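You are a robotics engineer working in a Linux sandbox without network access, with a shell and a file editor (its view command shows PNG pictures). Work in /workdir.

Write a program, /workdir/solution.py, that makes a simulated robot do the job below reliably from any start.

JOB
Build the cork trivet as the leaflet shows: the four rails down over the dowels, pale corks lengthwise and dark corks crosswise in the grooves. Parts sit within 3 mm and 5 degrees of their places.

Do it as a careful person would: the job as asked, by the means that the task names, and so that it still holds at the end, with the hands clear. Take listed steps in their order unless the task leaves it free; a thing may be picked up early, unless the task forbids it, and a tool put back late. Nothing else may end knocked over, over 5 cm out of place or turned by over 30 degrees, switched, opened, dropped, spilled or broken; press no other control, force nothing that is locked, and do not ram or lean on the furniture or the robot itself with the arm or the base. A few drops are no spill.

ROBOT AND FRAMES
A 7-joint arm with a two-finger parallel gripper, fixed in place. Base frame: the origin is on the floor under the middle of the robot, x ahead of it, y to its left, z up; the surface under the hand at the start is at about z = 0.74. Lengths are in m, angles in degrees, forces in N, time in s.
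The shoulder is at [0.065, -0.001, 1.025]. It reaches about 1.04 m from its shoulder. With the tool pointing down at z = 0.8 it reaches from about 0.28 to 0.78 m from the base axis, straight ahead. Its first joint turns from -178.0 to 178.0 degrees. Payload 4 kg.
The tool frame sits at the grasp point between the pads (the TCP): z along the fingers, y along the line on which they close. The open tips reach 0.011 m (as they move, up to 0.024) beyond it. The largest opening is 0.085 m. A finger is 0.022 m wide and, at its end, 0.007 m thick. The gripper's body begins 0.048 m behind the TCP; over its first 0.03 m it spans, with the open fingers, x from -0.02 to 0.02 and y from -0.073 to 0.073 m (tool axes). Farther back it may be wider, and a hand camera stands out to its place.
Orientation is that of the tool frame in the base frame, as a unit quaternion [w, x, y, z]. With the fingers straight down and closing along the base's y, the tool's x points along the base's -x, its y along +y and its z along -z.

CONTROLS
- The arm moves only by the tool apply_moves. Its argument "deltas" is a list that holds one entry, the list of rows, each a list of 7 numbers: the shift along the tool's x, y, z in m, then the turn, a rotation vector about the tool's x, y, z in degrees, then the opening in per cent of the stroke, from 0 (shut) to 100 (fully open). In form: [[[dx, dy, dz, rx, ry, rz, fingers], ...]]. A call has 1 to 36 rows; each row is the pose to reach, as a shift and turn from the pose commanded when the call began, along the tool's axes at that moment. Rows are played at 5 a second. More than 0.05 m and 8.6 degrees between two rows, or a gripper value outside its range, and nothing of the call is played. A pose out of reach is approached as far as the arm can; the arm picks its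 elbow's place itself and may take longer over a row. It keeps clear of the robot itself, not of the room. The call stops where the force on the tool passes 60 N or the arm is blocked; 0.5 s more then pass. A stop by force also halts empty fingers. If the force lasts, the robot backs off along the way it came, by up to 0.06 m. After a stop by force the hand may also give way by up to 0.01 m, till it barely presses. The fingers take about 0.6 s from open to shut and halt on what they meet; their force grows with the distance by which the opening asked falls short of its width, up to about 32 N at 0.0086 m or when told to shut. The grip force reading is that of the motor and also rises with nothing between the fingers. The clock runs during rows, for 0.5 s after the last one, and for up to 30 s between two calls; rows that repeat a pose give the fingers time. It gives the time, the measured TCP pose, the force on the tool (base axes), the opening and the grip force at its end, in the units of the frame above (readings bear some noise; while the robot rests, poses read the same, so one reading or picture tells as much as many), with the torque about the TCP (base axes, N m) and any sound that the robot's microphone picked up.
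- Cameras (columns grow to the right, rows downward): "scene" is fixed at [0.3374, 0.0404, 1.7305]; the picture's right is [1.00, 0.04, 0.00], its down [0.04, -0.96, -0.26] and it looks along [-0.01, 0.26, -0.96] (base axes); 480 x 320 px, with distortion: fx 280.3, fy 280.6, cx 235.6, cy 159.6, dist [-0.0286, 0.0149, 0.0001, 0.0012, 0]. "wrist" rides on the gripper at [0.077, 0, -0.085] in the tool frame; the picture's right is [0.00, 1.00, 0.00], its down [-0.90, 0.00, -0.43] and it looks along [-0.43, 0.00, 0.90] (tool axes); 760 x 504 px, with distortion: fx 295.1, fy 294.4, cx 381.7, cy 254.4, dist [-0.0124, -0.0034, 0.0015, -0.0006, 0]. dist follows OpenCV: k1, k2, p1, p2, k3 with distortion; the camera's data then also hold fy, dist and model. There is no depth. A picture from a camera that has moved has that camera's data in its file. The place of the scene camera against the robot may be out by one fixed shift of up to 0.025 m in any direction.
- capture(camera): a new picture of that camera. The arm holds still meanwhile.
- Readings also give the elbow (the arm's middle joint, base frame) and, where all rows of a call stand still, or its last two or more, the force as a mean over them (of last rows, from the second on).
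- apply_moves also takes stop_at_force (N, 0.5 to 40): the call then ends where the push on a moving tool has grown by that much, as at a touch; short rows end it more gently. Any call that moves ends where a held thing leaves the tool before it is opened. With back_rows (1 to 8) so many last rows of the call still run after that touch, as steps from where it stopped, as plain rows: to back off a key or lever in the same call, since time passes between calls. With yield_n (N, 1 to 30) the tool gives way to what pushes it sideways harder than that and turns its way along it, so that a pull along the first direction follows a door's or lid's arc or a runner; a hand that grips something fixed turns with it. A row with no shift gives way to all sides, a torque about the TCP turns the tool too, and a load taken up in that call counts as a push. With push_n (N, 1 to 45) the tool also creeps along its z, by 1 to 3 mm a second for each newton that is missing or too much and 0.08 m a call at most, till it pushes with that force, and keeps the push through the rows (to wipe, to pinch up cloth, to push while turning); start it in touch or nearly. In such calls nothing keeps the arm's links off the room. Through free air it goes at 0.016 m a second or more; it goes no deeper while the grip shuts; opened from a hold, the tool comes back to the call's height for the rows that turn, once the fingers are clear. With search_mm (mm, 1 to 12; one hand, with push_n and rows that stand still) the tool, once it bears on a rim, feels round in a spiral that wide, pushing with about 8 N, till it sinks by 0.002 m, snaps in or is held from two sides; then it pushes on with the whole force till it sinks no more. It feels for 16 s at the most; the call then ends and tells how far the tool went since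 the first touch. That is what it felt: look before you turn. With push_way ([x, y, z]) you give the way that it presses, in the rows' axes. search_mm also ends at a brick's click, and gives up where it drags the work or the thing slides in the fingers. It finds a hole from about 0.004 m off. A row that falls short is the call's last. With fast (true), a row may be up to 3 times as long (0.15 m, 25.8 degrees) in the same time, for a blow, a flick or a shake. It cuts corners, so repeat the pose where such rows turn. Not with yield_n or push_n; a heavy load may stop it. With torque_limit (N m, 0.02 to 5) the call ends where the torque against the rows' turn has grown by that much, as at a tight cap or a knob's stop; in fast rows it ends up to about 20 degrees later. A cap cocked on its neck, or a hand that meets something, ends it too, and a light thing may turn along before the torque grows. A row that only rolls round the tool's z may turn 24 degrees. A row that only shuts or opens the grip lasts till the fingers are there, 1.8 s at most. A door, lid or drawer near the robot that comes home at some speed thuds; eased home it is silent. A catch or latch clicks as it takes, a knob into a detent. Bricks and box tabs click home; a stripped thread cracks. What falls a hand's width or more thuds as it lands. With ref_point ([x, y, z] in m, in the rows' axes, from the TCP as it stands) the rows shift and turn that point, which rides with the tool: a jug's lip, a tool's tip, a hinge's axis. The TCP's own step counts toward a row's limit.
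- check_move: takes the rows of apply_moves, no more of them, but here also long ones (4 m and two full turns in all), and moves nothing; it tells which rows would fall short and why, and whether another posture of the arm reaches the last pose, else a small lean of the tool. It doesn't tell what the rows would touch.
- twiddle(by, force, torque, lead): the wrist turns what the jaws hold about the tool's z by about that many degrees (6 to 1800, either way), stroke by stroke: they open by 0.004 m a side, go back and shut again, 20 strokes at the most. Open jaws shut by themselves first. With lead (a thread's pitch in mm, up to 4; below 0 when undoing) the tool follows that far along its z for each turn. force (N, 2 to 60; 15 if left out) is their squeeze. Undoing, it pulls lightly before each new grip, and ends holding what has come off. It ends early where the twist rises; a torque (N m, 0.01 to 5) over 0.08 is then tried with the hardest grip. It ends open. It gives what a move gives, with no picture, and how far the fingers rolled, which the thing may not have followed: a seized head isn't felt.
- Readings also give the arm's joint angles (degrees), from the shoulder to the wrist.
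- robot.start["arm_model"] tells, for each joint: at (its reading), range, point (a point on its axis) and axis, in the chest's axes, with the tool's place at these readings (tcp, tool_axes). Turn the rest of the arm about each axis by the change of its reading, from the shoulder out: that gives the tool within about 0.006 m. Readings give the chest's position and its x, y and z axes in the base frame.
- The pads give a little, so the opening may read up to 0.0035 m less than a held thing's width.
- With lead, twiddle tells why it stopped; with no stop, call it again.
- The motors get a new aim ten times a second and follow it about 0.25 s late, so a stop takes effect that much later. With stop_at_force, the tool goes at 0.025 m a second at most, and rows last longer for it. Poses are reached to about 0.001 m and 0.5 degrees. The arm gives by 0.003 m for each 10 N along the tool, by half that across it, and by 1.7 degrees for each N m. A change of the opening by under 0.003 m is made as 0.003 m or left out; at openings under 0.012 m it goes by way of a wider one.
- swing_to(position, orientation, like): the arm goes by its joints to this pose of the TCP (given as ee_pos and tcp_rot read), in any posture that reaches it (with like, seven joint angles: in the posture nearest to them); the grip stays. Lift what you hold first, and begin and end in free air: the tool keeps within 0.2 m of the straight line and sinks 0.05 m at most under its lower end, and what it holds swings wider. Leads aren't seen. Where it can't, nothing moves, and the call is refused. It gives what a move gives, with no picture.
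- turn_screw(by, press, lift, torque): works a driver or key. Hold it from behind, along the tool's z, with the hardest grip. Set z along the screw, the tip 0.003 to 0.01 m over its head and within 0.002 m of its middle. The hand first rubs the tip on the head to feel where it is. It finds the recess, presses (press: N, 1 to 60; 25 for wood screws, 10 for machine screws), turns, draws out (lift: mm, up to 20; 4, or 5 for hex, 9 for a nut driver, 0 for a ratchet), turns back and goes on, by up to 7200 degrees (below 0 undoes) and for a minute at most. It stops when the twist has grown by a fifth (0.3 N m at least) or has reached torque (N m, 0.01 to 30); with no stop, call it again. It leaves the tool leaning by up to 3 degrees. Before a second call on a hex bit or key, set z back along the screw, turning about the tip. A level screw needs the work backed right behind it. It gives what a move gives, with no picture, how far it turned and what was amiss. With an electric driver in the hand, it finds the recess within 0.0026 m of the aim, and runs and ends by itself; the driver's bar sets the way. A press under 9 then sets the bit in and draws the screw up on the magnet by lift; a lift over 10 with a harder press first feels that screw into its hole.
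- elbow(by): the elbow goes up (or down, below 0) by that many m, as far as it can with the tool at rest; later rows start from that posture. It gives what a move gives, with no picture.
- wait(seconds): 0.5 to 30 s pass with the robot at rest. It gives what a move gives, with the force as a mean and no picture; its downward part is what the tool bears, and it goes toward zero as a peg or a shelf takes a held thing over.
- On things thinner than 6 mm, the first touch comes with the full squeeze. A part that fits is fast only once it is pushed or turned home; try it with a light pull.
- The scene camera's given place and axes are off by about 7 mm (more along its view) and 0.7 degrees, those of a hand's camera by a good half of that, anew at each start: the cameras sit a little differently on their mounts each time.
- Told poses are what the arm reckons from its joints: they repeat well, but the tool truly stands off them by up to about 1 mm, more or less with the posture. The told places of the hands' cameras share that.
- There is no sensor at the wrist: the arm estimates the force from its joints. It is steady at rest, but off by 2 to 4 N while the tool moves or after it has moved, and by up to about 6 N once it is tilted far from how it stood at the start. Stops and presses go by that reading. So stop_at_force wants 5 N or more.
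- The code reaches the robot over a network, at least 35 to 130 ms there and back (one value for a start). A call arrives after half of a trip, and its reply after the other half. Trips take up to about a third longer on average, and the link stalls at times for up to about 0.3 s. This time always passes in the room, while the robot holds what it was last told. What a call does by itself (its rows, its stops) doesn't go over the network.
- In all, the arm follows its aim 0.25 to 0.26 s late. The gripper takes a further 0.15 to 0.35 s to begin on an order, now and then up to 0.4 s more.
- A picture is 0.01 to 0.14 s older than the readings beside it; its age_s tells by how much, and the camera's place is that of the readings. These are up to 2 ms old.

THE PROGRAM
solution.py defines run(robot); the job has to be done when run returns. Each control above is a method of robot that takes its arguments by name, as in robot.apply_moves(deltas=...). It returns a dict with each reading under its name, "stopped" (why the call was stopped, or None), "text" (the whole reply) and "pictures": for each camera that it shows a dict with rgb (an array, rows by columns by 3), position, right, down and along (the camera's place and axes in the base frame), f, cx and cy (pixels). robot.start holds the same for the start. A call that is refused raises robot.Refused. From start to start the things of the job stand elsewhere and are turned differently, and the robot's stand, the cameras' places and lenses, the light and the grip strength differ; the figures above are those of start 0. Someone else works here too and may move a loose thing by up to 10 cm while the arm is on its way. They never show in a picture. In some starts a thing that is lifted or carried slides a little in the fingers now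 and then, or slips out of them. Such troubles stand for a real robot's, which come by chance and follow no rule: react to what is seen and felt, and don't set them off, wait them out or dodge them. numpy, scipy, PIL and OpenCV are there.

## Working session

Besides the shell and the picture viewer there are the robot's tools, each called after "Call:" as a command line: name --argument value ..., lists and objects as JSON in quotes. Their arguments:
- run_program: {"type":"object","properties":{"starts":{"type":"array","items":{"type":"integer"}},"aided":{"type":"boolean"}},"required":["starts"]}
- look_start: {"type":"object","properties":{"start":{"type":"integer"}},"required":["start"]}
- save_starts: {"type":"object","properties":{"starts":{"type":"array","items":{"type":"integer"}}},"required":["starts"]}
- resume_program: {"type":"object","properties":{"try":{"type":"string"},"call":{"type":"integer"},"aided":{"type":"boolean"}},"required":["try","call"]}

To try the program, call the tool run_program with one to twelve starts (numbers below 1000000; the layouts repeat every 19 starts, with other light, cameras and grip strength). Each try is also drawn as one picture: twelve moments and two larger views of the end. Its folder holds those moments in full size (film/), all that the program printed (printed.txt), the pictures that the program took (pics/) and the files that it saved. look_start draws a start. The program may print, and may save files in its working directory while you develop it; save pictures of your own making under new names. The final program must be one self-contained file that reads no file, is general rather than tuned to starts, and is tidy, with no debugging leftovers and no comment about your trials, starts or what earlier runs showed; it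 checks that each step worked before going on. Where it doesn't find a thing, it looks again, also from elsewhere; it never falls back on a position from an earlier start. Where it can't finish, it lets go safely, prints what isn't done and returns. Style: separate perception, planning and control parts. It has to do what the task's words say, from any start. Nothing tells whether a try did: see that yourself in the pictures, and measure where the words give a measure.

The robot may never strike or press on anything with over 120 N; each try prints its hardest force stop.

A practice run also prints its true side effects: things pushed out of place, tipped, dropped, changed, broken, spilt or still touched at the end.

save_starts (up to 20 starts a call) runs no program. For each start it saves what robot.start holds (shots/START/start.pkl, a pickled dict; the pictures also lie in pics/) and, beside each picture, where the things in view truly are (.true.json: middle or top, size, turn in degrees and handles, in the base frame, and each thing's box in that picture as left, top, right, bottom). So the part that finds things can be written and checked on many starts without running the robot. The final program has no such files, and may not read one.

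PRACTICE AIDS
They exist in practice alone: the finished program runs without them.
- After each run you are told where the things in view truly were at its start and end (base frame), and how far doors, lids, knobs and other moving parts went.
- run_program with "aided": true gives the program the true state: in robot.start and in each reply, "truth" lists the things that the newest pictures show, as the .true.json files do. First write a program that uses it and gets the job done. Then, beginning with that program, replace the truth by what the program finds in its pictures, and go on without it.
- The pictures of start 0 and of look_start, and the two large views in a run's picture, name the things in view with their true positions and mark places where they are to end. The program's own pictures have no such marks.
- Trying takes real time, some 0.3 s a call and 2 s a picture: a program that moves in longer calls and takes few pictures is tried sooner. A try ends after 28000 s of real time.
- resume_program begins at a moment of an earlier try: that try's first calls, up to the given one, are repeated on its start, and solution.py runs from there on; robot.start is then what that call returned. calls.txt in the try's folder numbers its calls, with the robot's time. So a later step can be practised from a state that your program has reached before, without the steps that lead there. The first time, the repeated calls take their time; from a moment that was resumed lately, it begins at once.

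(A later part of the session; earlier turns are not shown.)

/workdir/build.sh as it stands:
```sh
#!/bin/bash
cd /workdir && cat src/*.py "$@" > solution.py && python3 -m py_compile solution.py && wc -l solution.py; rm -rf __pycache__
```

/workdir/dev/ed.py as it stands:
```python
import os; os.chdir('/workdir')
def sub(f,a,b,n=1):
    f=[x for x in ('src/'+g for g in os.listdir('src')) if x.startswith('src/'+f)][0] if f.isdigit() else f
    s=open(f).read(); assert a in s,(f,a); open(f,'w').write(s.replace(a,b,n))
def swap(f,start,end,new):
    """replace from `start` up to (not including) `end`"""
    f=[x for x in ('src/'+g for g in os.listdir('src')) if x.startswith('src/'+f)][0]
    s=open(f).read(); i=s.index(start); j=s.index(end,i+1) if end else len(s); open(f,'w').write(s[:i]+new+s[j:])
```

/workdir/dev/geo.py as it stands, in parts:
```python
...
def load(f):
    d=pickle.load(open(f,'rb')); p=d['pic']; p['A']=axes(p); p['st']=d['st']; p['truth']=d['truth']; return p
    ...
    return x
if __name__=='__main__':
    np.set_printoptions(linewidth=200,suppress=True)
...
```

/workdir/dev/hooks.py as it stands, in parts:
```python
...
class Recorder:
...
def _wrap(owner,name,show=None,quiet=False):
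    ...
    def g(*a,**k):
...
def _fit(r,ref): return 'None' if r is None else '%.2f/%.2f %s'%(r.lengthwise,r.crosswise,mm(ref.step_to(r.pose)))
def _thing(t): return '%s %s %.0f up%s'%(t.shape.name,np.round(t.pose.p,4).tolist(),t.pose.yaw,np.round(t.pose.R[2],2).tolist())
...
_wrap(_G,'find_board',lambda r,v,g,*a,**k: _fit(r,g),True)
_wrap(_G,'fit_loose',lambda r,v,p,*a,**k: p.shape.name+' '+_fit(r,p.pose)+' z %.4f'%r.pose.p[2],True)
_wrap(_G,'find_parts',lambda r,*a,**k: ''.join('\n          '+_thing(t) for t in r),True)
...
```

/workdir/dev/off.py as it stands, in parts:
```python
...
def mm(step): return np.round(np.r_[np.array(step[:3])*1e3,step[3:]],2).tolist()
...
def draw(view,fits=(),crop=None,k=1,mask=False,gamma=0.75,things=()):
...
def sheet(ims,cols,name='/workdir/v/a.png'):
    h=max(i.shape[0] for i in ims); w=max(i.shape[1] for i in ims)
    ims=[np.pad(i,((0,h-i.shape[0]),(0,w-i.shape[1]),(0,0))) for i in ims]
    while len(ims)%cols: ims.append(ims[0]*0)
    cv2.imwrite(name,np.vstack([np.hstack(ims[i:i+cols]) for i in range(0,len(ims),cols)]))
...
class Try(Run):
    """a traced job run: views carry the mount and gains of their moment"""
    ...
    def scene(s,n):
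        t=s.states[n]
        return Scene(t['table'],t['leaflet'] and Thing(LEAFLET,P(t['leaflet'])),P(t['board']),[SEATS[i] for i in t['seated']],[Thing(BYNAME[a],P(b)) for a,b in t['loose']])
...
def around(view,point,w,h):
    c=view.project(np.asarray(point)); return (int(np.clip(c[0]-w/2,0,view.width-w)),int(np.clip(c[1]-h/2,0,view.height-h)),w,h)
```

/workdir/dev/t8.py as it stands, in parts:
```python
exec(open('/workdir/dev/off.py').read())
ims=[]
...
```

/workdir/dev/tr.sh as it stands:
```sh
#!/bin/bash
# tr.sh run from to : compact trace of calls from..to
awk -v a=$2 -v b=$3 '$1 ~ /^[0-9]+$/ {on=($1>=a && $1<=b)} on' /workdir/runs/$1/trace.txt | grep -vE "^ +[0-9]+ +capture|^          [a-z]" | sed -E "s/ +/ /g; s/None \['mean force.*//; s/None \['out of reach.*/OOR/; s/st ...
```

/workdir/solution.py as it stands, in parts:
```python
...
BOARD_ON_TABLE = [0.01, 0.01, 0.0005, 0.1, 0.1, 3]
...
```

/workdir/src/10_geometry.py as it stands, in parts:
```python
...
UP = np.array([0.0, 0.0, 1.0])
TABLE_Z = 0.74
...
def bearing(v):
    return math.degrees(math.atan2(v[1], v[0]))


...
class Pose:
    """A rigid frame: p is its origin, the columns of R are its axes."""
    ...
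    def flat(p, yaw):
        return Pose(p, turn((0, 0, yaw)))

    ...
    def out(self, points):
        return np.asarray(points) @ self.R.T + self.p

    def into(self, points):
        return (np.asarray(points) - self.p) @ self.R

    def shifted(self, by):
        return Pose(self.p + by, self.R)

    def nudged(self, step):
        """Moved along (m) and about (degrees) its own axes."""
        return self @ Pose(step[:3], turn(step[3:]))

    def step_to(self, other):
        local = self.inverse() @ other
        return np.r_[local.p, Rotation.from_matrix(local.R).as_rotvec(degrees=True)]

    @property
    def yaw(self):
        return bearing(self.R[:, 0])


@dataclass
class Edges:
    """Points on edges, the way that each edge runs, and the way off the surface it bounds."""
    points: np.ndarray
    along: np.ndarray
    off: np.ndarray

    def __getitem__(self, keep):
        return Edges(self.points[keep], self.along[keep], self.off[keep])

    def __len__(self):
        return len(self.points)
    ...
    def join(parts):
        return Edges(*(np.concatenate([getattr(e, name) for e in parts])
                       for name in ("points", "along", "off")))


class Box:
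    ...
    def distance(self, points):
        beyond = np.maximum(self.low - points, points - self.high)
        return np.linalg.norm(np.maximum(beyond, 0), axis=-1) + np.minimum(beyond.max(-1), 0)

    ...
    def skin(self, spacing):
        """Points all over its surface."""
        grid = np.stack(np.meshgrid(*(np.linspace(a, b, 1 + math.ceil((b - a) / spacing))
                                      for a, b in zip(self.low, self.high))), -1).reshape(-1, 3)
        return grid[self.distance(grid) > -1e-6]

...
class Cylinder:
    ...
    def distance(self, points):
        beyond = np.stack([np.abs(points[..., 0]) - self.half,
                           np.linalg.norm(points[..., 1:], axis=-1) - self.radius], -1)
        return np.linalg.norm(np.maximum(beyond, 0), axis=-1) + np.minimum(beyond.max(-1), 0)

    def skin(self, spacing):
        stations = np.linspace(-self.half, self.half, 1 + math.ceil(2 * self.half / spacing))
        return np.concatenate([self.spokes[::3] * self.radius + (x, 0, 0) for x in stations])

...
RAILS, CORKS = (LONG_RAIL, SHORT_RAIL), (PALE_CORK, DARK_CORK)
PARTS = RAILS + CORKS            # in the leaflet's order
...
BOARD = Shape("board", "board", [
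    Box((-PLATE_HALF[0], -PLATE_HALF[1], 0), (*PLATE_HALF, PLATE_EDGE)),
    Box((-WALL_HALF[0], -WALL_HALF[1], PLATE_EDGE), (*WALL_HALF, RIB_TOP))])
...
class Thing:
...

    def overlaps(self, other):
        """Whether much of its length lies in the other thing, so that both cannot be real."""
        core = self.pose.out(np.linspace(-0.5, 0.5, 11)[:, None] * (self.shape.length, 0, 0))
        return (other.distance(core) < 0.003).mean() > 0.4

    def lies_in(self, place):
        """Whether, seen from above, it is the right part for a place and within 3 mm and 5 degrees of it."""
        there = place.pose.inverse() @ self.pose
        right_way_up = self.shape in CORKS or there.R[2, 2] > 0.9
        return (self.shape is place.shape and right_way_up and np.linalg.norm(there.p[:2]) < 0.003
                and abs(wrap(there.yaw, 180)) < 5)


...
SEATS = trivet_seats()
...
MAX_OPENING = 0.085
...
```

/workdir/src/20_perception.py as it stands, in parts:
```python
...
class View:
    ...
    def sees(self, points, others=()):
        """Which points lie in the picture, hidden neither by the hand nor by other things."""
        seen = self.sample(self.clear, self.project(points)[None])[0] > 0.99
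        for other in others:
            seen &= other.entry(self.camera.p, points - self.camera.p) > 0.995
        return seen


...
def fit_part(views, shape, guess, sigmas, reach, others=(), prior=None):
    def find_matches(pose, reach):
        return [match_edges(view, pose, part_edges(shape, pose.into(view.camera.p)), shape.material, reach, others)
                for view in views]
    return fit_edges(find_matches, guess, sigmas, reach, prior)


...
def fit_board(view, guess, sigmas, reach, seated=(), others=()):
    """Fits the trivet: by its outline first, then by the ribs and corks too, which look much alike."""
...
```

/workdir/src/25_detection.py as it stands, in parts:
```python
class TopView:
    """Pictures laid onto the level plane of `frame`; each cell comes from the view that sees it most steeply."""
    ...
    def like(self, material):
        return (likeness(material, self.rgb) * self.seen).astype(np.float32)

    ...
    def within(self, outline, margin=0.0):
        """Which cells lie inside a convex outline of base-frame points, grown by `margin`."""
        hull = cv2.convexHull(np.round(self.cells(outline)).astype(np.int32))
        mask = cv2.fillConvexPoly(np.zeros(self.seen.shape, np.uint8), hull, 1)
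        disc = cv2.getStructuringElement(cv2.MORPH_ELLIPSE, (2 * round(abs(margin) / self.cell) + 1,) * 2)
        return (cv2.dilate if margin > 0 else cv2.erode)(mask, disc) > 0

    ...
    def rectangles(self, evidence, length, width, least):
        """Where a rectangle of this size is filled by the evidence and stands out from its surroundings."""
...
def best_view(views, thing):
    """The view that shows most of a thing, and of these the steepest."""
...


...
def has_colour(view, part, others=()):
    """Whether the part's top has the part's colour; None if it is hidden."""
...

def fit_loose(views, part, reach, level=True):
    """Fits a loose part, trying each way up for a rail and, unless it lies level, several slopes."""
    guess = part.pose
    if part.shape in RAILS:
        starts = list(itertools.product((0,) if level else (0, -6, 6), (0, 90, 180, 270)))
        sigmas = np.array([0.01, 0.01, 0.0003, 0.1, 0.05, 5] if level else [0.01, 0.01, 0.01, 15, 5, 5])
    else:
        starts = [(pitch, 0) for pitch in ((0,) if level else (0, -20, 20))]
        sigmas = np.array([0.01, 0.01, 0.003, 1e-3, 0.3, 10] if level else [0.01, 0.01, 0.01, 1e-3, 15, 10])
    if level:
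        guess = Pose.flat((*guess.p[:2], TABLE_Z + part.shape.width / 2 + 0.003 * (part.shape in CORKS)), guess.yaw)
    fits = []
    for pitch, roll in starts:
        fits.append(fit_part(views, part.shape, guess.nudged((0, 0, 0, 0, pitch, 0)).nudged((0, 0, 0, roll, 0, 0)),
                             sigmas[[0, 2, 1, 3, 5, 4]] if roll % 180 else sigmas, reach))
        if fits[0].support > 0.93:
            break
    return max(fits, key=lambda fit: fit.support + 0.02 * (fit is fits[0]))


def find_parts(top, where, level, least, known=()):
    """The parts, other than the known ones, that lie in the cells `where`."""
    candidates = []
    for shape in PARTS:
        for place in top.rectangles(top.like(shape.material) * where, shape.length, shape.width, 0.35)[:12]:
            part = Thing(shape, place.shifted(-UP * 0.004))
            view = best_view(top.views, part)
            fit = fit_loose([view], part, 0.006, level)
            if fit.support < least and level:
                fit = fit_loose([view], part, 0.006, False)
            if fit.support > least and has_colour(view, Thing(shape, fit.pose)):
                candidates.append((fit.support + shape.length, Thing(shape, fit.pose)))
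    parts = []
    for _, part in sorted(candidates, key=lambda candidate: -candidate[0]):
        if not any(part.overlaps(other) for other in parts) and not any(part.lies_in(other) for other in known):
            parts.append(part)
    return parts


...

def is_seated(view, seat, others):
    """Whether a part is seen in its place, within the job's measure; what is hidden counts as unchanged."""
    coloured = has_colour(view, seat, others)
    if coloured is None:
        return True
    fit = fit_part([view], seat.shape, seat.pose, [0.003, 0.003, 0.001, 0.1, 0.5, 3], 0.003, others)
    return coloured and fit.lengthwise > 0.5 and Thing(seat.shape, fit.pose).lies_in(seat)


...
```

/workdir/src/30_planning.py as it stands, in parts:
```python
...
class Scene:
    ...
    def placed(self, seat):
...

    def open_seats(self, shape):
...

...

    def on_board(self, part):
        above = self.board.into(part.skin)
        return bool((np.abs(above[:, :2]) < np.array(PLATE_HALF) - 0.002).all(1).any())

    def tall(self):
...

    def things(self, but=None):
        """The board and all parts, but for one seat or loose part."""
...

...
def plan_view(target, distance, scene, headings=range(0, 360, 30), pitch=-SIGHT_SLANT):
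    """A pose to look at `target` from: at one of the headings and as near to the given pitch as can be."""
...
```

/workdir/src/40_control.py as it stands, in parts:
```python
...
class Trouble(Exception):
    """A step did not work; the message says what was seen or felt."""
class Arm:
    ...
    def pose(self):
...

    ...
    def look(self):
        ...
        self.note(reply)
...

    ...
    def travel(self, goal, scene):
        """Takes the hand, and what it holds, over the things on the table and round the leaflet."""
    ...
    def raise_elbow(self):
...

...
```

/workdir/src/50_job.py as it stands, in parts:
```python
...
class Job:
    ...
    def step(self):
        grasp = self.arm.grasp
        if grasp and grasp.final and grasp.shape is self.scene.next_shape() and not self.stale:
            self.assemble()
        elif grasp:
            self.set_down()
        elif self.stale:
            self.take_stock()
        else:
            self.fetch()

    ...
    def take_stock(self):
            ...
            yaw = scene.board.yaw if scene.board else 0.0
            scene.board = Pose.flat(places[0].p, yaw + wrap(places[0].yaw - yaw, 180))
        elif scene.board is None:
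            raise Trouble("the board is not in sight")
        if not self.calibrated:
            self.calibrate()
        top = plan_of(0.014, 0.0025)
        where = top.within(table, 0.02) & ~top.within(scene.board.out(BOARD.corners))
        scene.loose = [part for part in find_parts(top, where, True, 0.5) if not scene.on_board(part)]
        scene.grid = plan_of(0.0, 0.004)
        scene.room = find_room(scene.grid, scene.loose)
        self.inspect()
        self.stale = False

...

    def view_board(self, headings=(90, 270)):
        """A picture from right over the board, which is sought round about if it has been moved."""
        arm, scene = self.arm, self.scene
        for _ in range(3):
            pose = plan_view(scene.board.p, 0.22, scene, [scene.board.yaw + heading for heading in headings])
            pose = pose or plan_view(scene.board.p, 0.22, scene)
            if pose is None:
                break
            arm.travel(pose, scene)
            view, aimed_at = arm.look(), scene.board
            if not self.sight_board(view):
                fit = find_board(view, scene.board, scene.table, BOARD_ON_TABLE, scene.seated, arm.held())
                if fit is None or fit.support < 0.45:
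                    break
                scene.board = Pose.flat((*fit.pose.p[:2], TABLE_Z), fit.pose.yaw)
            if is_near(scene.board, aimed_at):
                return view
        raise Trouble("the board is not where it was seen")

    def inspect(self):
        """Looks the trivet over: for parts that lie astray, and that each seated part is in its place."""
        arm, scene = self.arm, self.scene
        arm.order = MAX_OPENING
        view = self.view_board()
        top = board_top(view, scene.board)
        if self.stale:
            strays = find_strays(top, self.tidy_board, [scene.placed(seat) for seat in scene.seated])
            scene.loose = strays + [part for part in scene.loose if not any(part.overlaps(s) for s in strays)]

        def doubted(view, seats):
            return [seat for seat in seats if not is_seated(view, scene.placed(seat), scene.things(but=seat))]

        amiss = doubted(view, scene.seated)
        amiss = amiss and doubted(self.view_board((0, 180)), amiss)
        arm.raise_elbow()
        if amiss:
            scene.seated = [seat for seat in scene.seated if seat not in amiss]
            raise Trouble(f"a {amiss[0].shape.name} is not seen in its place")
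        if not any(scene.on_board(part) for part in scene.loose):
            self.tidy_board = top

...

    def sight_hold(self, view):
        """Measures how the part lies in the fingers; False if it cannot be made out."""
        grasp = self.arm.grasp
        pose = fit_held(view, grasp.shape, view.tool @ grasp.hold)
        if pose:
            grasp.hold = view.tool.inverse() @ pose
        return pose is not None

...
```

View /workdir/start0/pics/000_scene.png

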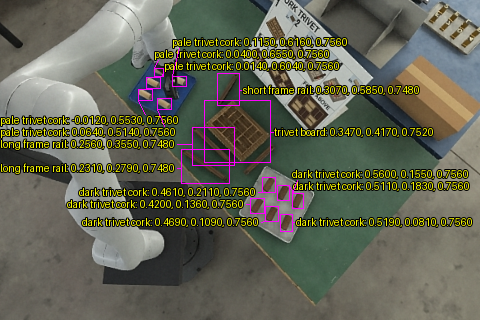

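```bash
cd /workdir && cat > /tmp/e1.py <<'EOF'
exec(open('/workdir/dev/ed.py').read())
swap('10','    def overlaps(self, other):','    def lies_in(self, place):','''    @property
    def core(self):
        return self.pose.out(np.linspace(-0.5, 0.5, 11)[:, None] * (self.shape.length, 0, 0))

    def overlaps(self, other):
        """Whether much of its length lies in the other thing, so that both cannot be real."""
        return (other.distance(self.core) < 0.003).mean() > 0.4

    def mimics(self, other, eye):
        """Whether, seen from `eye`, it is just the other part taken for nearer or farther."""
        rays = self.core - eye
        core = other.pose.into(eye + rays * (other.pose.p[2] - eye[2]) / rays[:, 2:])
        covered = (np.abs(core[:, 0]) < other.shape.length / 2 + 0.003) & (np.hypot(*core.T[1:]) < other.shape.width / 3)
        return self.shape.material == other.shape.material and covered.mean() > 0.6

''')
swap('25','def find_parts(','def is_seated(','''def find_parts(top, where, shapes, level, least, known=()):
    """The parts of these shapes, other than the known ones, that lie in the cells `where`; best first."""
    candidates = []
    for shape in shapes:
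        for place in top.rectangles(top.like(shape.material) * where, shape.length, shape.width, 0.35)[:12]:
            part = Thing(shape, place.shifted(-UP * 0.004))
            view = best_view(top.views, part)
            fit = fit_loose([view], part, 0.006, level)
            if fit.support < least and level:
                fit = fit_loose([view], part, 0.006, False)
            part.pose = fit.pose
            if (fit.support > least and has_colour(view, part) and part.skin[:, 2].min() > TABLE_Z - 0.008
                    and not any(part.mimics(other, view.camera.p) for other in known)):
                candidates.append((fit.support + shape.length, part))
    parts = []
    for _, part in sorted(candidates, key=lambda candidate: -candidate[0]):
        if not any(part.overlaps(other) for other in parts):
            parts.append(part)
    return parts


def board_top(view, board):
    return TopView([view], board.shifted(UP * 0.03), (0.21, 0.19), 0.002)


def find_strays(top, before, shape, seated, loose):
    """Further parts of a shape on the trivet or against it. Over seated parts, only what is new since `before` counts."""
    where = np.ones(top.seen.shape, bool)
    for part in seated:
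        where &= ~top.within(part.skin, 0.004)
    if before is not None:
        change = np.abs(np.log(top.rgb + 4) - np.log(before.rgb + 4)).max(-1) * (top.seen & before.seen)
        where |= cv2.GaussianBlur(change, (0, 0), 1.5) > 0.1
    return find_parts(top, where & top.within(top.frame.out(BOARD.corners), 0.09), [shape], False, 0.55, seated + loose)


''')
sub('30','''    def on_board(self, part):''','''    def missing(self, shape):
        """How many parts of a shape are neither seated nor known to lie loose."""
        return len(self.open_seats(shape)) - sum(part.shape is shape for part in self.loose)

    def on_board(self, part):''')
sub('50','find_parts(top, where, True, 0.5)','find_parts(top, where, PARTS, True, 0.5)')
sub('50','''        if self.stale:
            strays = find_strays(top, self.tidy_board, [scene.placed(seat) for seat in scene.seated])
            scene.loose = strays + [part for part in scene.loose if not any(part.overlaps(s) for s in strays)]
''','''        seated = [scene.placed(seat) for seat in scene.seated]
        for shape in PARTS:
            if self.stale and scene.missing(shape) > 0:
                scene.loose += find_strays(top, self.tidy_board, shape, seated, scene.loose)[:scene.missing(shape)]
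''')
EOF
python3 /tmp/e1.py
cat > dev/t9.py <<'EOF'
exec(open('/workdir/dev/off.py').read())
import time
for d in sys.argv[1:]:
    R=Try(d); before=None; t0=time.time(); ins=R.where('inspect','view_board'); prev=[]
    for n in ins[:18]:
        v=R.view(n); sc=R.scene(n); f=fit_board(v,sc.board,BOARD_ON_TABLE,0.003,sc.seated)
        if f.support<.55: continue
        sc.board=Pose.flat((*f.pose.p[:2],TABLE_Z),f.pose.yaw); top=board_top(v,sc.board)
        show=lambda st:[(p.shape.name,mm(sc.board.step_to(p.pose))) for p in st]
        new=[s for s in sc.seated if s not in prev]; out=[]
        # the newest part taken for astray
        if len(new)==1:
            st=find_strays(top,before,new[0].shape,[sc.placed(s) for s in prev],sc.loose)
            if not(st and st[0].lies_in(sc.placed(new[0]))): out.append(('MISSED',SEATS.index(new[0]),show(st)))
        for shape in PARTS:
            if sc.open_seats(shape):
                st=find_strays(top,before,shape,[sc.placed(s) for s in sc.seated],sc.loose)
                if st: out.append(('extra',sc.missing(shape),show(st)))
        if out: print(d,n,len(sc.seated),out)
        before=top; prev=list(sc.seated)
    print(d,len(ins),round(time.time()-t0))
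EOF
(python3 dev/t9.py 010_start0 011_start1 > /tmp/a.txt 2>&1 & python3 dev/t9.py 011_start2 011_start3 011_start8 > /tmp/b.txt 2>&1; wait); cat /tmp/a.txt /tmp/b.txt | cut -c1-260
```

```text
010_start0 55 1 [('MISSED', 1, [])]
010_start0 73 2 [('MISSED', 0, [('long rail', [-6.53, -62.23, 28.2, -104.99, -1.7, -1.02])])]
010_start0 91 3 [('MISSED', 2, [('short rail', [-92.17, 4.08, 23.17, -112.33, -116.53, 37.21])])]
010_start0 109 4 [('MISSED', 3, [('short rail', [92.43, -0.92, 22.89, 112.01, 114.46, 32.84])])]
010_start0 173 8 [('extra', 0, [('pale cork', [13.47, 26.64, 21.4, 4.01, -4.01, 90.47]), ('pale cork', [-13.16, 26.48, 21.1, 3.15, -3.15, 89.2]), ('pale cork', [43.72, -26.14, 22.88, -1.7, 1.7, 88.76])])]
010_start0 205 10 [('MISSED', 4, [])]
010_start0 17 36
011_start1 55 1 [('MISSED', 1, [('long rail', [-6.08, 62.28, 27.81, 106.25, -0.44, 0.31])])]
011_start1 73 2 [('MISSED', 0, [('long rail', [-5.57, -62.52, 27.95, -104.64, 0.58, 0.41])])]
011_start1 120 2 [('extra', 1, [('short rail', [-94.4, 0.84, 18.51, 6.52, 3.71, 90.77])])]
011_start1 167 2 [('extra', 1, [('short rail', [-95.44, 1.15, 14.57, 11.27, 14.05, 89.71]), ('short rail', [-89.98, 19.66, 26.39, 81.45, 86.63, 55.92])])]
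011_start1 218 3 [('extra', 1, [('short rail', [-95.41, 1.08, 14.22, 12.64, 14.2, 89.33])])]
011_start1 235 3 [('extra', 1, [('short rail', [-90.59, -22.04, 24.61, 85.87, 83.65, 58.27])])]
011_start1 289 3 [('extra', 1, [('short rail', [-88.16, -20.38, 29.72, 85.1, 86.07, 56.3])])]
011_start1 305 3 [('extra', 1, [('short rail', [-89.78, -23.28, 26.64, 85.63, 83.82, 58.29])])]
011_start1 325 3 [('extra', 1, [('short rail', [-87.71, -20.97, 30.89, 85.44, 86.2, 56.16]), ('short rail', [-94.88, 0.79, 15.26, -57.93, -55.12, 79.58])])]
011_start1 343 3 [('extra', 1, [('short rail', [-91.02, 3.0, 23.44, -117.08, -119.43, 26.54])])]
011_start1 360 3 [('extra', 1, [('short rail', [-96.15, 0.65, 12.87, 11.31, 14.38, 89.69])])]
011_start1 380 3 [('extra', 1, [('short rail', [-88.96, -20.47, 28.22, 87.19, 84.11, 58.0])])]
011_start1 398 3 [('extra', 1, [('short rail', [-91.24, 2.71, 23.07, -116.85, -119.35, 26.51])])]
011_start1 20 37
011_start2 54 1 [('MISSED', 1, [('long rail', [3.31, 65.88, 16.47, 12.63, 3.57, 0.77])])]
011_start2 85 2 [('MISSED', 0, [('long rail', [6.08, -62.49, 28.82, -104.17, -0.88, -0.56])])]
011_start2 6 28
011_start3 81 1 [('MISSED', 0, [('long rail', [-5.81, -62.81, 27.9, -103.57, 0.43, 0.27])])]
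011_start3 99 2 [('MISSED', 1, [('long rail', [6.26, 62.31, 28.27, 105.96, 0.54, -0.31])])]
011_start3 117 3 [('MISSED', 3, [('short rail', [96.72, 2.07, 15.49, -24.61, -18.55, 87.06])])]
011_start3 10 25
011_start8 58 1 [('MISSED', 0, [('long rail', [5.96, -62.12, 29.16, -105.87, 0.68, 0.69])])]
011_start8 101 2 [('MISSED', 1, [('long rail', [-6.08, 62.56, 28.54, 104.0, 0.06, -0.1])])]
011_start8 6 13
```

```bash
cd /workdir && python3 - <<'EOF'
import pickle,glob
for f in sorted(glob.glob('runs/*/log.pkl')):
    L=pickle.load(open(f,'rb'))
    for i,l in enumerate(L):
        if isinstance(l[2],dict) and 'left the tool' in str(l[2].get('stopped')):
            print(f,i)
            for k in range(max(1,i-3),i+1):
                r=L[k][2]
                print('   ',L[k][0],len(L[k][1].get('deltas',[[]])[0]),r.get('t'),r.get('ee_pos'),r.get('grip_width'),r.get('stopped'))
EOF
grep -h -i "slid\|slip" runs/*/calls.txt | head
```

```text
runs/005_start0/log.pkl 39
    apply_moves 1 41.0 [0.2561, 0.3539, 0.7715] 0.016 None
    apply_moves 4 42.4 [0.2554, 0.3542, 0.8122] 0.016 None
    capture 0 None None None None
    apply_moves 7 44.2 [0.3941, 0.46, 0.8118] 0.0 stopped in row 7: the held thing left the tool; the commanded pose is now the measured one
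runs/009_start0/log.pkl 40
    apply_moves 3 64.7 [0.2497, 0.3597, 0.8032] 0.0343 None
    apply_moves 8 66.9 [0.2506, 0.3592, 0.7731] 0.0343 None
    apply_moves 1 68.1 [0.2506, 0.3592, 0.7729] 0.016 None
    apply_moves 3 69.3 [0.2509, 0.3598, 0.8036] 0.0 stopped in row 3: the held thing left the tool; the commanded pose is now the measured one
```

```bash
cd /workdir && cat > /tmp/e2.py <<'EOF'
exec(open('/workdir/dev/ed.py').read())
swap('25','def fit_loose(','def is_seated(','''def fit_any_way_up(views, shape, guesses, sigmas):
    """The best fit from several guesses; a rail is tried on each of its faces."""
    fits, sigmas = [], np.array(sigmas)
    for guess, roll in itertools.product(guesses, (0, 90, 180, 270) if shape in RAILS else (0,)):
        fits.append(fit_part(views, shape, guess.nudged((0, 0, 0, roll, 0, 0)),
                             sigmas[[0, 2, 1, 3, 5, 4]] if roll % 180 else sigmas, 0.006))
        if fits[0].support > 0.93:
            break
    return max(fits, key=lambda fit: fit.support + 0.02 * (fit is fits[0]))


def fit_level(views, part):
    """Fits a part that lies on the table or in a tray."""
    is_rail = part.shape in RAILS
    guess = Pose.flat((*part.pose.p[:2], TABLE_Z + part.shape.width / 2 + 0.003 * (not is_rail)), part.pose.yaw)
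    return fit_any_way_up(views, part.shape, [guess],
                          [0.01, 0.01, 0.0003, 0.1, 0.05, 5] if is_rail else [0.01, 0.01, 0.003, 1e-3, 0.3, 10])


def fit_propped(views, part, heights=(0.002, 0.011, 0.02, 0.029)):
    """Fits a part that may lie on other things, at any slope and at about one of the heights over the table."""
    is_rail, sight = part.shape in RAILS, part.pose.p - views[0].camera.p
    lifts = TABLE_Z + part.shape.width / 2 + np.array(heights) - part.pose.p[2]
    guesses = [Pose.flat(part.pose.p + sight * lift / sight[2], part.pose.yaw).nudged((0, 0, 0, 0, pitch, 0))
               for lift in lifts for pitch in ((0, -6, 6) if is_rail else (0, -20, 20))]
    return fit_any_way_up(views, part.shape, guesses,
                          [0.01, 0.01, 0.01, 10, 5, 5] if is_rail else [0.01, 0.01, 0.01, 1e-3, 15, 10])


def likely_parts(top, where, shape):
    """Rough poses for parts of a shape in the cells `where`."""
    places = top.rectangles(top.like(shape.material) * where, shape.length, shape.width, 0.35)
    return [Thing(shape, place.shifted(-UP * 0.004)) for place in places[:12]]


def is_plausible(view, part):
    return bool(has_colour(view, part)) and part.skin[:, 2].min() > TABLE_Z - 0.008


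def distinct(candidates):
    """Of (score, part) pairs, the parts that overlap no better one; best first."""
    parts = []
    for _, part in sorted(candidates, key=lambda candidate: -candidate[0]):
        if not any(part.overlaps(other) for other in parts):
            parts.append(part)
    return parts


def find_parts(top, where):
    """The parts that lie in the cells `where`."""
    candidates = []
    for rough in [part for shape in PARTS for part in likely_parts(top, where, shape)]:
        view = best_view(top.views, rough)
        fit = fit_level([view], rough)
        if fit.support < 0.5:
            fit = fit_propped([view], rough, [0.008])
        part = Thing(rough.shape, fit.pose)
        if fit.support > 0.5 and is_plausible(view, part):
            candidates.append((fit.support + part.shape.length, part))
    return distinct(candidates)


def board_top(view, board):
    return TopView([view], board.shifted(UP * 0.03), (0.21, 0.19), 0.002)


def unexplained(top, before, seated):
    """The cells on and about the trivet that show no seated part, or have changed since `before`."""
    where = np.ones(top.seen.shape, bool)
    for part in seated:
        where &= ~top.within(part.skin, 0.004)
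    if before is not None:
        change = np.abs(np.log(top.rgb + 4) - np.log(before.rgb + 4)).max(-1) * (top.seen & before.seen)
        where |= cv2.GaussianBlur(change, (0, 0), 1.5) > 0.1
    return where & top.within(top.frame.out(BOARD.corners), 0.09)


def find_strays(views, guesses, known):
    """The parts, other than the known ones, that the views confirm near the guesses; best first."""
    def is_new(part):
        return not any(part.mimics(other, views[0].camera.p) for other in known)

    candidates = []
    for rough in filter(is_new, guesses):
        fit = fit_propped(views, rough)
        part = Thing(rough.shape, fit.pose)
        if fit.support > 0.5 and is_plausible(views[0], part) and is_new(part):
            candidates.append((fit.support, part))
    return distinct(candidates)


''')
sub('50','find_parts(top, where, PARTS, True, 0.5)','find_parts(top, where)')
swap('50','    def inspect(self):','    def sight_hold(','''    def side_view(self, point, distance):
        """A list with a further picture of a point, from another side; empty if there is no such view."""
        heading = bearing(-self.arm.pose.R[:, 0])
        pose = plan_view(point, distance, self.scene, [heading + 60, heading - 60], 10)
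        if pose is None:
            return []
        self.arm.travel(pose, self.scene)
        return [self.arm.look()]

    def inspect(self):
        """Looks the trivet over: for missing parts that lie astray on it, and that each seated part is in its place."""
        arm, scene = self.arm, self.scene
        arm.order = MAX_OPENING
        view = self.view_board()
        top, seated = board_top(view, scene.board), [scene.placed(seat) for seat in scene.seated]
        sought = [shape for shape in PARTS if self.stale and scene.missing(shape) > 0]
        if sought:
            views, where = [view] + self.side_view(scene.board.p, 0.24), unexplained(top, self.tidy_board, seated)
            for shape in sought:
                strays = find_strays(views, likely_parts(top, where, shape), seated + scene.loose)
                scene.loose += strays[:scene.missing(shape)]

        def doubted(view, seats):
            return [seat for seat in seats if not is_seated(view, scene.placed(seat), scene.things(but=seat))]

        amiss = doubted(view, scene.seated)
        amiss = amiss and doubted(self.view_board((0, 180)), amiss)
        arm.raise_elbow()
        if amiss:
            scene.seated = [seat for seat in scene.seated if seat not in amiss]
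            raise Trouble(f"a {amiss[0].shape.name} is not seen in its place")
        if not any(scene.missing(shape) > 0 for shape in sought) and not any(map(scene.on_board, scene.loose)):
            self.tidy_board = top

    def sight_part(self, part):
        """Measures a loose part from where the hand is, and from the side too unless it plainly lies level."""
        views = [self.arm.look()]
        fit = fit_level(views, part)
        if fit.support < 0.8 or fit.pose.p[2] > TABLE_Z + 0.02 or self.scene.on_board(part):
            views += self.side_view(part.pose.p, 0.2)
            fit = max(fit_level(views, part), fit_propped(views, part), key=lambda fit: fit.support)
        if fit.support < 0.5 or has_colour(views[0], Thing(part.shape, fit.pose)) is False:
            raise Trouble(f"the {part.shape.name} is not where it was seen")
        part.pose = fit.pose

''')
sub('dev/hooks.py',"_wrap(_G,'fit_loose',lambda r,v,p,*a,**k: p.shape.name+' '+_fit(r,p.pose)+' z %.4f'%r.pose.p[2],True)",
"""for _n in('fit_level','fit_propped'): _wrap(_G,_n,lambda r,v,p,*a,**k: '%.2f/%.2f '%(r.lengthwise,r.crosswise)+_thing(Thing(p.shape,r.pose)),True)
_wrap(_G,'find_strays',lambda r,v,g,*a,**k: str(len(g))+''.join(' | '+_thing(t) for t in r),True)""")
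EOF
python3 /tmp/e2.py && ./build.sh dev/hooks.py
```

```text
1734 solution.py
```

Call:
run_program --starts '[1]' --aided true

```text
start 1: the program ran to its end; ended at 897 s after 474 calls; force stops 0; side effects: none; picture: runs/012_start1/film.png
truly, at the start (base frame, m): trivet board middle [0.341, 0.436, 0.752], turned -35.0 degrees; pale trivet cork middle [0.094, 0.651, 0.756], turned 68.0 degrees; pale trivet cork middle [0.112, 0.705, 0.756], turned 71.0 degrees; pale trivet cork middle [0.13, 0.759, 0.756], turned 74.0 degrees; pale trivet cork middle [0.174, 0.624, 0.756], turned 68.0 degrees; pale trivet cork middle [0.193, 0.678, 0.756], turned 71.0 degrees; pale trivet cork middle [0.211, 0.732, 0.756], turned 74.0 degrees; dark trivet cork middle [0.573, 0.262, 0.756], turned 140.0 degrees; dark trivet cork middle [0.619, 0.227, 0.756], turned 143.0 degrees; dark trivet cork middle [0.664, 0.193, 0.756], turned 146.0 degrees; dark trivet cork middle [0.625, 0.329, 0.756], turned 140.0 degrees; dark trivet cork middle [0.67, 0.295, 0.756], turned 143.0 degrees; dark trivet cork middle [0.716, 0.26, 0.756], turned 146.0 degrees; long frame rail middle [0.232, 0.334, 0.748], turned -49.0 degrees; long frame rail middle [0.482, 0.345, 0.748], turned 60.0 degrees; short frame rail middle [0.412, 0.626, 0.748], turned -33.0 degrees
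truly, at the end (base frame, m): trivet board middle [0.342, 0.437, 0.752], turned -35.0 degrees; pale trivet cork middle [0.35, 0.448, 0.76], turned 55.0 degrees; pale trivet cork middle [0.367, 0.47, 0.76], turned -125.0 degrees; pale trivet cork middle [0.288, 0.457, 0.76], turned 55.0 degrees; pale trivet cork middle [0.363, 0.37, 0.76], turned 55.0 degrees; pale trivet cork middle [0.38, 0.392, 0.76], turned 55.0 degrees; pale trivet cork middle [0.273, 0.435, 0.76], turned -125.0 degrees; dark trivet cork middle [0.301, 0.499, 0.76], turned -35.0 degrees; dark trivet cork middle [0.392, 0.436, 0.76], turned -35.0 degrees; dark trivet cork middle [0.415, 0.419, 0.76], turned 145.0 degrees; dark trivet cork middle [0.324, 0.484, 0.76], turned -35.0 degrees; dark trivet cork middle [0.315, 0.422, 0.76], turned -35.0 degrees; dark trivet cork middle [0.337, 0.406, 0.76], turned -35.0 degrees; long frame rail middle [0.38, 0.49, 0.756], turned -35.0 degrees; long frame rail middle [0.305, 0.383, 0.756], turned 145.0 degrees; short frame rail middle [0.265, 0.491, 0.756], turned -125.0 degrees
Trouble: no long rail is in sight.
Trouble: the short rail is not where it was seen.
Trouble: the short rail is not where it was seen.
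Trouble: the short rail is not where it was seen.
Trouble: there is no way to take the dark cork.
Trouble: there is no way to take the dark cork.
The trivet is built.
```

```bash
cd /workdir && grep -n '!! \(fetch\|take_stock\|assemble\)' runs/012_start1/trace.txt; dev/tr.sh 012_start1 10 130 | grep -vE ' mv |fit_part|fit_board|feel|fit_held' | head -90
```

```text
128:  59   !! fetch no long rail is in sight
227:  99   !! fetch the short rail is not where it was seen
285: 122   !! fetch the short rail is not where it was seen
344: 147   !! fetch the short rail is not where it was seen
856: 377   !! fetch there is no way to take the dark cork
986: 438   !! fetch there is no way to take the dark cork
 18 find_leaflet leaflet [0.524,0.616,0.74] -36 up[0.0,-0.34,0.94] 
 18 > calibrate
 21 find_board 0.99/0.98 [4.51,1.44,3.09,-0.37,0.32,-2.35] 
 21 calibrate ([-0.07,-0.63,2.95,-0.39,0.29,0.05],[0.3387,0.4394,0.74],-34.87,float64(0.08179404529928215)) 
 23 find_board 0.98/0.99 [2.19,2.34,-1.76,-0.26,-0.11,0.01] 
 24 elbow t=42 [0.4172,0.4417,0.861] j [59,45,16,75,-13,62,77] g 0.0853 F [0.0,0.6,0.8] OOR
 24 calibrate ([-1.25,4.5,3.66,-0.29,0.03,0.57],[0.3423,0.4359,0.74],-35.44,float64(0.1392850932418528)) 
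 26 find_board 0.98/0.98 [1.0,-1.71,-0.37,-0.04,-0.12,-0.01] 
 26 calibrate ([-2.41,4.05,3.45,-0.25,0.22,0.05],[0.3414,0.4354,0.74],-34.88,float64(0.15519574364922573)) 
 28 find_board 0.98/0.98 [0.0,0.16,-0.19,-0.13,0.15,-0.01] 
 29 elbow t=49 [0.358,0.3591,0.86] j [60,33,14,99,-10,49,-2] g 0.0853 F [-0.9,-0.1,-0.2] OOR
 29 calibrate ([-2.35,4.18,3.35,-0.24,0.23,0.01],[0.3415,0.4354,0.7401],-34.84,float64(0.15456225377332952)) 
 31 find_board 0.99/0.99 [0.06,0.45,-0.15,-0.17,-0.09,0.0] 
 32 elbow t=53 [0.3085,0.5068,0.8617] j [72,44,15,76,-12,61,-57] g 0.0853 F [-0.3,0.2,0.0] OOR
 32 calibrate ([-2.17,3.82,3.62,-0.3,0.2,0.07],[0.3416,0.4355,0.7396],-34.91,float64(0.18015595788299998)) 
 34 find_board 0.99/0.98 [0.2,-0.27,-0.03,-0.15,-0.15,-0.03] 
 35 elbow t=57 [0.2819,0.4892,0.8242] j [89,53,22,74,6,67,-118] g 0.0853 F [0.0,1.2,1.0] OOR
 35 calibrate ([-2.29,4.04,3.34,-0.29,0.22,0.06],[0.3416,0.4354,0.74],-34.9,float64(0.20781190409166603)) 
 35 find_parts 
 35 > inspect
 35 > view_board
 37 > side_view
 39 find_strays 5 
 40 elbow t=73 [0.3434,0.4326,0.8923] j [61,40,0,78,9,68,50] g 0.0853 F [0.2,1.0,-1.2] OOR
 40 > fetch
 40 choose_part long rail [0.4815,0.3444,0.748] 60 up[-0.0,-0.0,1.0] 
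 40 plan_grasp ([0.4856,0.3515,0.7729],'lean',[-0.0,-0.0,0.0],'tw 21',0.034,True,float64(0.0)) 
 41 > sight_part
 42 fit_level 0.99/1.00 long rail [0.482,0.3445,0.7479] 60 up[0.0,0.0,1.0] 
 42 > pick
 42 plan_grasp ([0.4861,0.3516,0.7728],'lean',[0.0,0.0,-0.0],'tw 21',0.034,True,float64(0.0)) 
 47 > assemble
 47 > insert
 52 on_dowels (True_,[0.71,0.54,2.28,-0.99,0.01,-179.89]) 
 54 > press_home
 57 > inspect
 57 > view_board
 59 > fetch
 59 choose_part None 
 59 !! fetch no long rail is in sight
 59 > take_stock
 59 > sweep
 73 find_leaflet leaflet [0.524,0.616,0.74] -38 up[0.0,-0.34,0.94] 
 73 find_parts 
 73 > inspect
 73 > view_board
 76 > fetch
 76 choose_part long rail [0.2315,0.3333,0.748] 131 up[0.0,0.0,1.0] 
 76 plan_grasp ([0.2261,0.3395,0.7729],'lean',[-0.0,0.0,0.0],'tw 67',0.034,True,float64(0.0)) 
 77 > sight_part
 78 fit_level 0.99/0.91 long rail [0.2316,0.3332,0.748] 131 up[0.0,0.0,1.0] 
 78 > pick
 78 plan_grasp ([0.2263,0.3395,0.7729],'lean',[-0.0,0.0,0.0],'tw 67',0.034,True,float64(0.0)) 
 83 > assemble
 83 > insert
 88 on_dowels (True_,[0.45,0.18,1.64,-0.26,-0.11,179.98]) 
 90 > press_home
 93 > inspect
 93 > view_board
 95 > fetch
 95 choose_part short rail [0.6457,0.2684,0.7701] 52 up[-0.04,0.92,-0.4] 
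 95 plan_grasp ([0.636,0.2383,0.7959],'lean',[13.0,20.0,-0.0],'tw 38',0.034,False,float64(-52.0)) 
 96 > sight_part
 97 fit_level 0.33/0.22 short rail [0.6474,0.2716,0.748] 53 up[0.0,-1.0,-0.0] 
 97 > side_view
 99 fit_level 0.33/0.18 short rail [0.6474,0.2717,0.748] 53 up[0.0,-1.0,-0.0] 
 99 fit_propped 0.47/0.28 short rail [0.6513,0.2666,0.7626] 53 up[0.01,0.91,0.42] 
 99 !! sight_part the short rail is not where it was seen
 99 !! fetch the short rail is not where it was seen
 99 > take_stock
 99 > sweep
 114 find_leaflet leaflet [0.536,0.608,0.74] -38 up[0.0,-0.34,0.94] 
 114 find_parts 
 114 > inspect
 114 > view_board
 116 > side_view
 118 find_strays 0 
 118 > fetch
 118 choose_part short rail [0.5968,0.2961,0.76] 49 up[-0.17,0.21,0.96] 
 118 plan_grasp ([0.6071,0.3001,0.7831],'lean',[1.0,16.0,-0.0],'tw -157',0.034,True,float64(0.0)) 
 119 > sight_part
 120 fit_level 0.22/0.28 short rail [0.5969,0.2943,0.748] 49 up[0.0,1.0,0.0] 
 120 > side_view
 122 fit_level 0.21/0.32 short rail [0.6003,0.2996,0.7479] 49 up[-0.0,-0.0,-1.0] 
 122 fit_propped 0.27/0.48 short rail [0.6048,0.3001,0.7604] 52 up[0.02,0.92,0.39] 
 122 !! sight_part the short rail is not where it was seen
 122 !! fetch the short rail is not where it was seen
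 122 > take_stock
 122 > sweep
```

```bash
cd /workdir && awk '/find_parts/{print; on=1; next} on&&/^          [a-z]/{ if ($0 ~ /rail/) print; else n[$1]++; next} on{for(k in n) printf "   %s %d", k, n[k]; print ""; delete n; on=0}' runs/012_start1/trace.txt | cut -c1-110; dev/tr.sh 012_start1 370 378 | grep -v fit_part; dev/tr.sh 012_start1 430 440 | grep -v fit_part
```

```text
  35   find_parts 
          long rail [0.4815, 0.3444, 0.748] 60 up[-0.0, -0.0, 1.0]
          short rail [0.2387, 0.3248, 0.748] 131 up[-0.0, 0.0, 1.0]
          short rail [0.4834, 0.1524, 0.748] 129 up[-0.0, -0.0, 1.0]
          short rail [0.4099, 0.6259, 0.748] 147 up[0.0, -0.0, 1.0]
          short rail [0.6896, 0.2288, 0.764] 51 up[-0.14, -0.25, -0.96]
          short rail [0.6465, 0.2646, 0.7578] 49 up[-0.12, 0.18, -0.98]
          short rail [0.6018, 0.2991, 0.7568] 50 up[-0.12, 0.04, -0.99]
   dark 6   pale 6
  73   find_parts 
          long rail [0.2315, 0.3333, 0.748] 131 up[0.0, 0.0, 1.0]
          short rail [0.4827, 0.1524, 0.748] 129 up[0.0, 0.0, 1.0]
          short rail [0.4116, 0.6254, 0.748] 146 up[-0.0, -0.0, 1.0]
          short rail [0.6457, 0.2684, 0.7701] 52 up[-0.04, 0.92, -0.4]
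          short rail [0.69, 0.2343, 0.7662] 54 up[0.07, -0.25, -0.97] (7.22s)
   dark 6   pale 6
 114   find_parts 
          short rail [0.4836, 0.1532, 0.748] 129 up[-0.0, -0.0, 1.0]
          short rail [0.6402, 0.2624, 0.7627] 48 up[-0.19, 0.18, 0.97]
          short rail [0.5968, 0.2961, 0.76] 49 up[-0.17, 0.21, 0.96]
          short rail [0.4106, 0.6249, 0.748] 146 up[0.0, 1.0, -0.0]
          short rail [0.6897, 0.2284, 0.7618] 52 up[-0.06, -0.22, -0.97] (6.51s)
   dark 5   pale 6
 139   find_parts 
          short rail [0.483, 0.1526, 0.748] 129 up[-0.0, -0.0, 1.0]
          short rail [0.4096, 0.6267, 0.748] 147 up[0.0, 1.0, 0.0]
          short rail [0.6897, 0.2289, 0.763] 51 up[-0.13, -0.25, -0.96]
          short rail [0.6462, 0.2645, 0.7581] 49 up[-0.12, 0.17, -0.98]
          short rail [0.6016, 0.2994, 0.7566] 50 up[-0.12, 0.0, -0.99] (7.39s)
   dark 6   pale 6
 161   find_parts 
          short rail [0.4826, 0.1524, 0.748] 129 up[0.0, 0.0, 1.0]
          short rail [0.4117, 0.6251, 0.748] 146 up[-0.0, -0.0, 1.0]
          short rail [0.6901, 0.2349, 0.7671] 52 up[-0.05, 0.96, -0.28]
          short rail [0.6364, 0.2556, 0.7664] 53 up[-0.03, -0.92, 0.4] (8.06s)
   dark 6   pale 6
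 391   find_parts 
          short rail [0.6851, 0.2251, 0.7619] 51 up[-0.09, 0.23, 0.97] (2.68s)
   dark 3
 454   find_parts 
   dark 1
 370 mv 3 t=689 [0.3137,0.4231,0.8158] j [40,44,-31,94,28,50,62] g 0.0561 F [-1.2,-0.6,-0.7]
 370 > press_home
 371 mv 1 t=690 [0.3136,0.423,0.8155] j [40,44,-31,94,28,50,62] g 0.0 F [-1.1,-0.5,-0.8] 
 372 mv 7 t=692 [0.3142,0.4215,0.7953] j [41,46,-29,95,30,47,61] g 0.0 F [-0.8,-1.8,1.2] TOUCH7
 372 feel left 0.0066 
 373 mv 2 t=694 [0.3139,0.4214,0.807] j [40,45,-30,95,29,48,62] g 0.0 F [-0.7,-1.1,-0.3]
 373 > inspect
 373 > view_board
 374 mv 15 t=697 [0.3079,0.3879,0.8608] j [52,28,-7,111,8,31,-10] g 0.0853 F [-1.2,-1.0,-0.4]
 375 fit_board 0.73/0.87 [0.46,0.02,-0.8,-0.01,-0.02,0.16] 
 375 > fetch
 375 choose_part dark cork [0.6632,0.193,0.7551] 56 up[0.0,0.0,1.0] 
 375 plan_grasp None 
 376 mv 11 t=703 [0.6134,0.1645,0.8594] j [12,39,-6,88,1,42,14] g 0.0853 F [-0.6,-0.4,0.2]
 376 > sight_part
 377 fit_level 1.00/1.00 dark cork [0.6638,0.1924,0.7556] 56 up[-0.0,0.0,1.0] 
 377 > pick
 377 plan_grasp None 
 377 !! pick there is no way to take the dark cork
 377 !! fetch there is no way to take the dark cork
 377 > take_stock
 377 > sweep
 378 mv 25 t=710 [0.0684,0.4033,1.1005] j [43,23,-57,80,8,87,89] g 0.0853 F [0.0,0.8,-1.5]
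 430 mv 1 t=814 [0.3919,0.4351,0.7912] j [58,48,10,84,-9,50,-81] g 0.0561 F [-0.7,0.1,0.8] 
 431 mv 3 t=815 [0.3921,0.4349,0.816] j [58,46,10,83,-9,53,-81] g 0.0561 F [-0.6,-1.3,0.4]
 431 > press_home
 432 mv 1 t=816 [0.3922,0.4349,0.8161] j [58,46,10,83,-9,53,-81] g 0.0 F [-0.6,-1.3,0.4] 
 433 mv 7 t=819 [0.3917,0.4342,0.7954] j [58,47,10,84,-9,49,-81] g 0.0 F [-0.2,-1.3,1.2] TOUCH7
 433 feel left 0.0067 
 434 mv 2 t=820 [0.3918,0.4348,0.8073] j [58,46,10,84,-9,51,-81] g 0.0 F [0.0,-1.3,-0.6]
 434 > inspect
 434 > view_board
 435 mv 15 t=824 [0.3087,0.3872,0.8615] j [47,28,-14,111,14,32,-15] g 0.0853 F [-0.4,1.0,-0.6]
 436 fit_board 0.81/0.84 [-0.13,-0.24,-0.84,-0.02,-0.09,-0.08] 
 436 > fetch
 436 choose_part dark cork [0.6651,0.1949,0.7527] 56 up[-0.0,-0.0,1.0] 
 436 plan_grasp ([0.6609,0.1978,0.7717],'lean',[-8.0,-12.0,0.0],'tw 31',0.044,False,0.0) 
 437 mv 11 t=829 [0.6606,0.1989,0.8523] j [21,48,-7,71,23,55,18] g 0.0443 F [0.0,0.0,0.6]
 437 > sight_part
 438 fit_level 1.00/1.00 dark cork [0.6637,0.1918,0.7536] 56 up[0.0,-0.0,1.0] 
 438 > pick
 438 plan_grasp None 
 438 !! pick there is no way to take the dark cork
 438 !! fetch there is no way to take the dark cork
 438 > take_stock
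 438 > sweep
 439 mv 23 t=836 [-0.0072,0.48,1.1025] j [64,34,-54,63,16,94,83] g 0.0848 F [0.4,0.1,-1.2]
```

```bash
cd /workdir && cat > dev/t10.py <<'EOF'
exec(open('/workdir/dev/off.py').read())
def sweeps(R):
    ns=R.where('take_stock','sweep'); out=[[ns[0]]]
    for a,b in zip(ns,ns[1:]):
        out[-1].append(b) if b-a<5 else out.append([b])
    return out
def after(R,n): return min(k for k in R.where('inspect','view_board') if k>n)
if __name__=='__main__':
    R=Try(sys.argv[1]); ns=sweeps(R)[int(sys.argv[2])]; sc=R.scene(after(R,ns[-1])); views=[R.view(n) for n in ns]
    top=TopView(views,Pose((0.3,0,TABLE_Z+.014)),(0.7,1.0),0.0025,sc.tall())
    where=top.within(sc.table,0.02)&~top.within(sc.board.out(BOARD.corners))
    ims=[]
    for shape in RAILS:
        for rough in likely_parts(top,where,shape):
            v=best_view(views,rough); f=fit_level([v],rough); g=fit_propped([v],rough,[0.008])
            print(shape.name,rough.pose.p,round(rough.pose.yaw),'view',views.index(v),'seen %.2f'%v.sees(rough.skin).mean(),'level %.2f/%.2f'%(f.lengthwise,f.crosswise),'prop %.2f/%.2f'%(g.lengthwise,g.crosswise),has_colour(v,Thing(shape,f.pose)))
            if np.linalg.norm(rough.pose.p[:2]-(0.232,0.334))<.05: ims.append(draw(v,[f],around(v,rough.pose.p,170,130),3))
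    sheet(ims,2)
EOF
python3 dev/t10.py 012_start1 0
```

```text
long rail [0.232 0.332 0.75 ] 132 view 1 seen 1.00 level 0.97/0.43 prop 0.98/0.75 True
long rail [0.482 0.347 0.75 ] 61 view 2 seen 1.00 level 0.96/0.75 prop 0.90/0.75 True
long rail [0.417 0.62  0.75 ] 147 view 2 seen 0.68 level 0.44/0.00 prop 0.43/0.00 True
long rail [0.39  0.637 0.75 ] 147 view 1 seen 0.61 level 0.38/0.00 prop 0.36/0.00 False
long rail [0.492 0.14  0.75 ] 127 view 3 seen 1.00 level 0.77/0.12 prop 0.70/0.15 True
long rail [0.485 0.15  0.75 ] 127 view 3 seen 1.00 level 0.77/0.00 prop 0.74/0.00 True
long rail [0.477 0.16  0.75 ] 127 view 3 seen 1.00 level 0.71/0.09 prop 0.71/0.20 True
long rail [0.5  0.13 0.75] 127 view 3 seen 1.00 level 0.73/0.31 prop 0.71/0.38 True
long rail [0.47 0.17 0.75] 127 view 3 seen 1.00 level 0.70/0.23 prop 0.67/0.30 True
long rail [0.632 0.252 0.75 ] 51 view 3 seen 1.00 level 0.26/0.10 prop 0.31/0.14 False
long rail [0.645 0.267 0.75 ] 51 view 3 seen 1.00 level 0.30/0.00 prop 0.30/0.00 True
long rail [0.655 0.28  0.75 ] 51 view 3 seen 1.00 level 0.26/0.30 prop 0.28/0.30 False
short rail [0.41  0.625 0.75 ] 147 view 2 seen 0.69 level 0.69/0.79 prop 0.65/0.85 True
short rail [0.247 0.315 0.75 ] 133 view 2 seen 1.00 level 0.90/0.65 prop 0.90/0.66 True
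short rail [0.237 0.327 0.75 ] 133 view 1 seen 1.00 level 1.00/0.71 prop 1.00/0.75 True
short rail [0.215 0.352 0.75 ] 133 view 1 seen 1.00 level 0.97/0.54 prop 0.92/0.75 True
short rail [0.492 0.365 0.75 ] 63 view 2 seen 1.00 level 0.97/0.36 prop 1.00/0.72 True
short rail [0.47  0.325 0.75 ] 63 view 2 seen 1.00 level 0.96/0.47 prop 1.00/0.69 True
short rail [0.482 0.152 0.75 ] 126 view 3 seen 1.00 level 0.98/0.62 prop 0.98/0.62 True
short rail [0.645 0.265 0.75 ] 49 view 3 seen 1.00 level 0.24/0.33 prop 0.39/0.75 True
short rail [0.69 0.23 0.75] 49 view 3 seen 1.00 level 0.35/0.51 prop 0.41/0.79 True
short rail [0.602 0.297 0.75 ] 49 view 3 seen 1.00 level 0.33/0.51 prop 0.37/0.75 True
```

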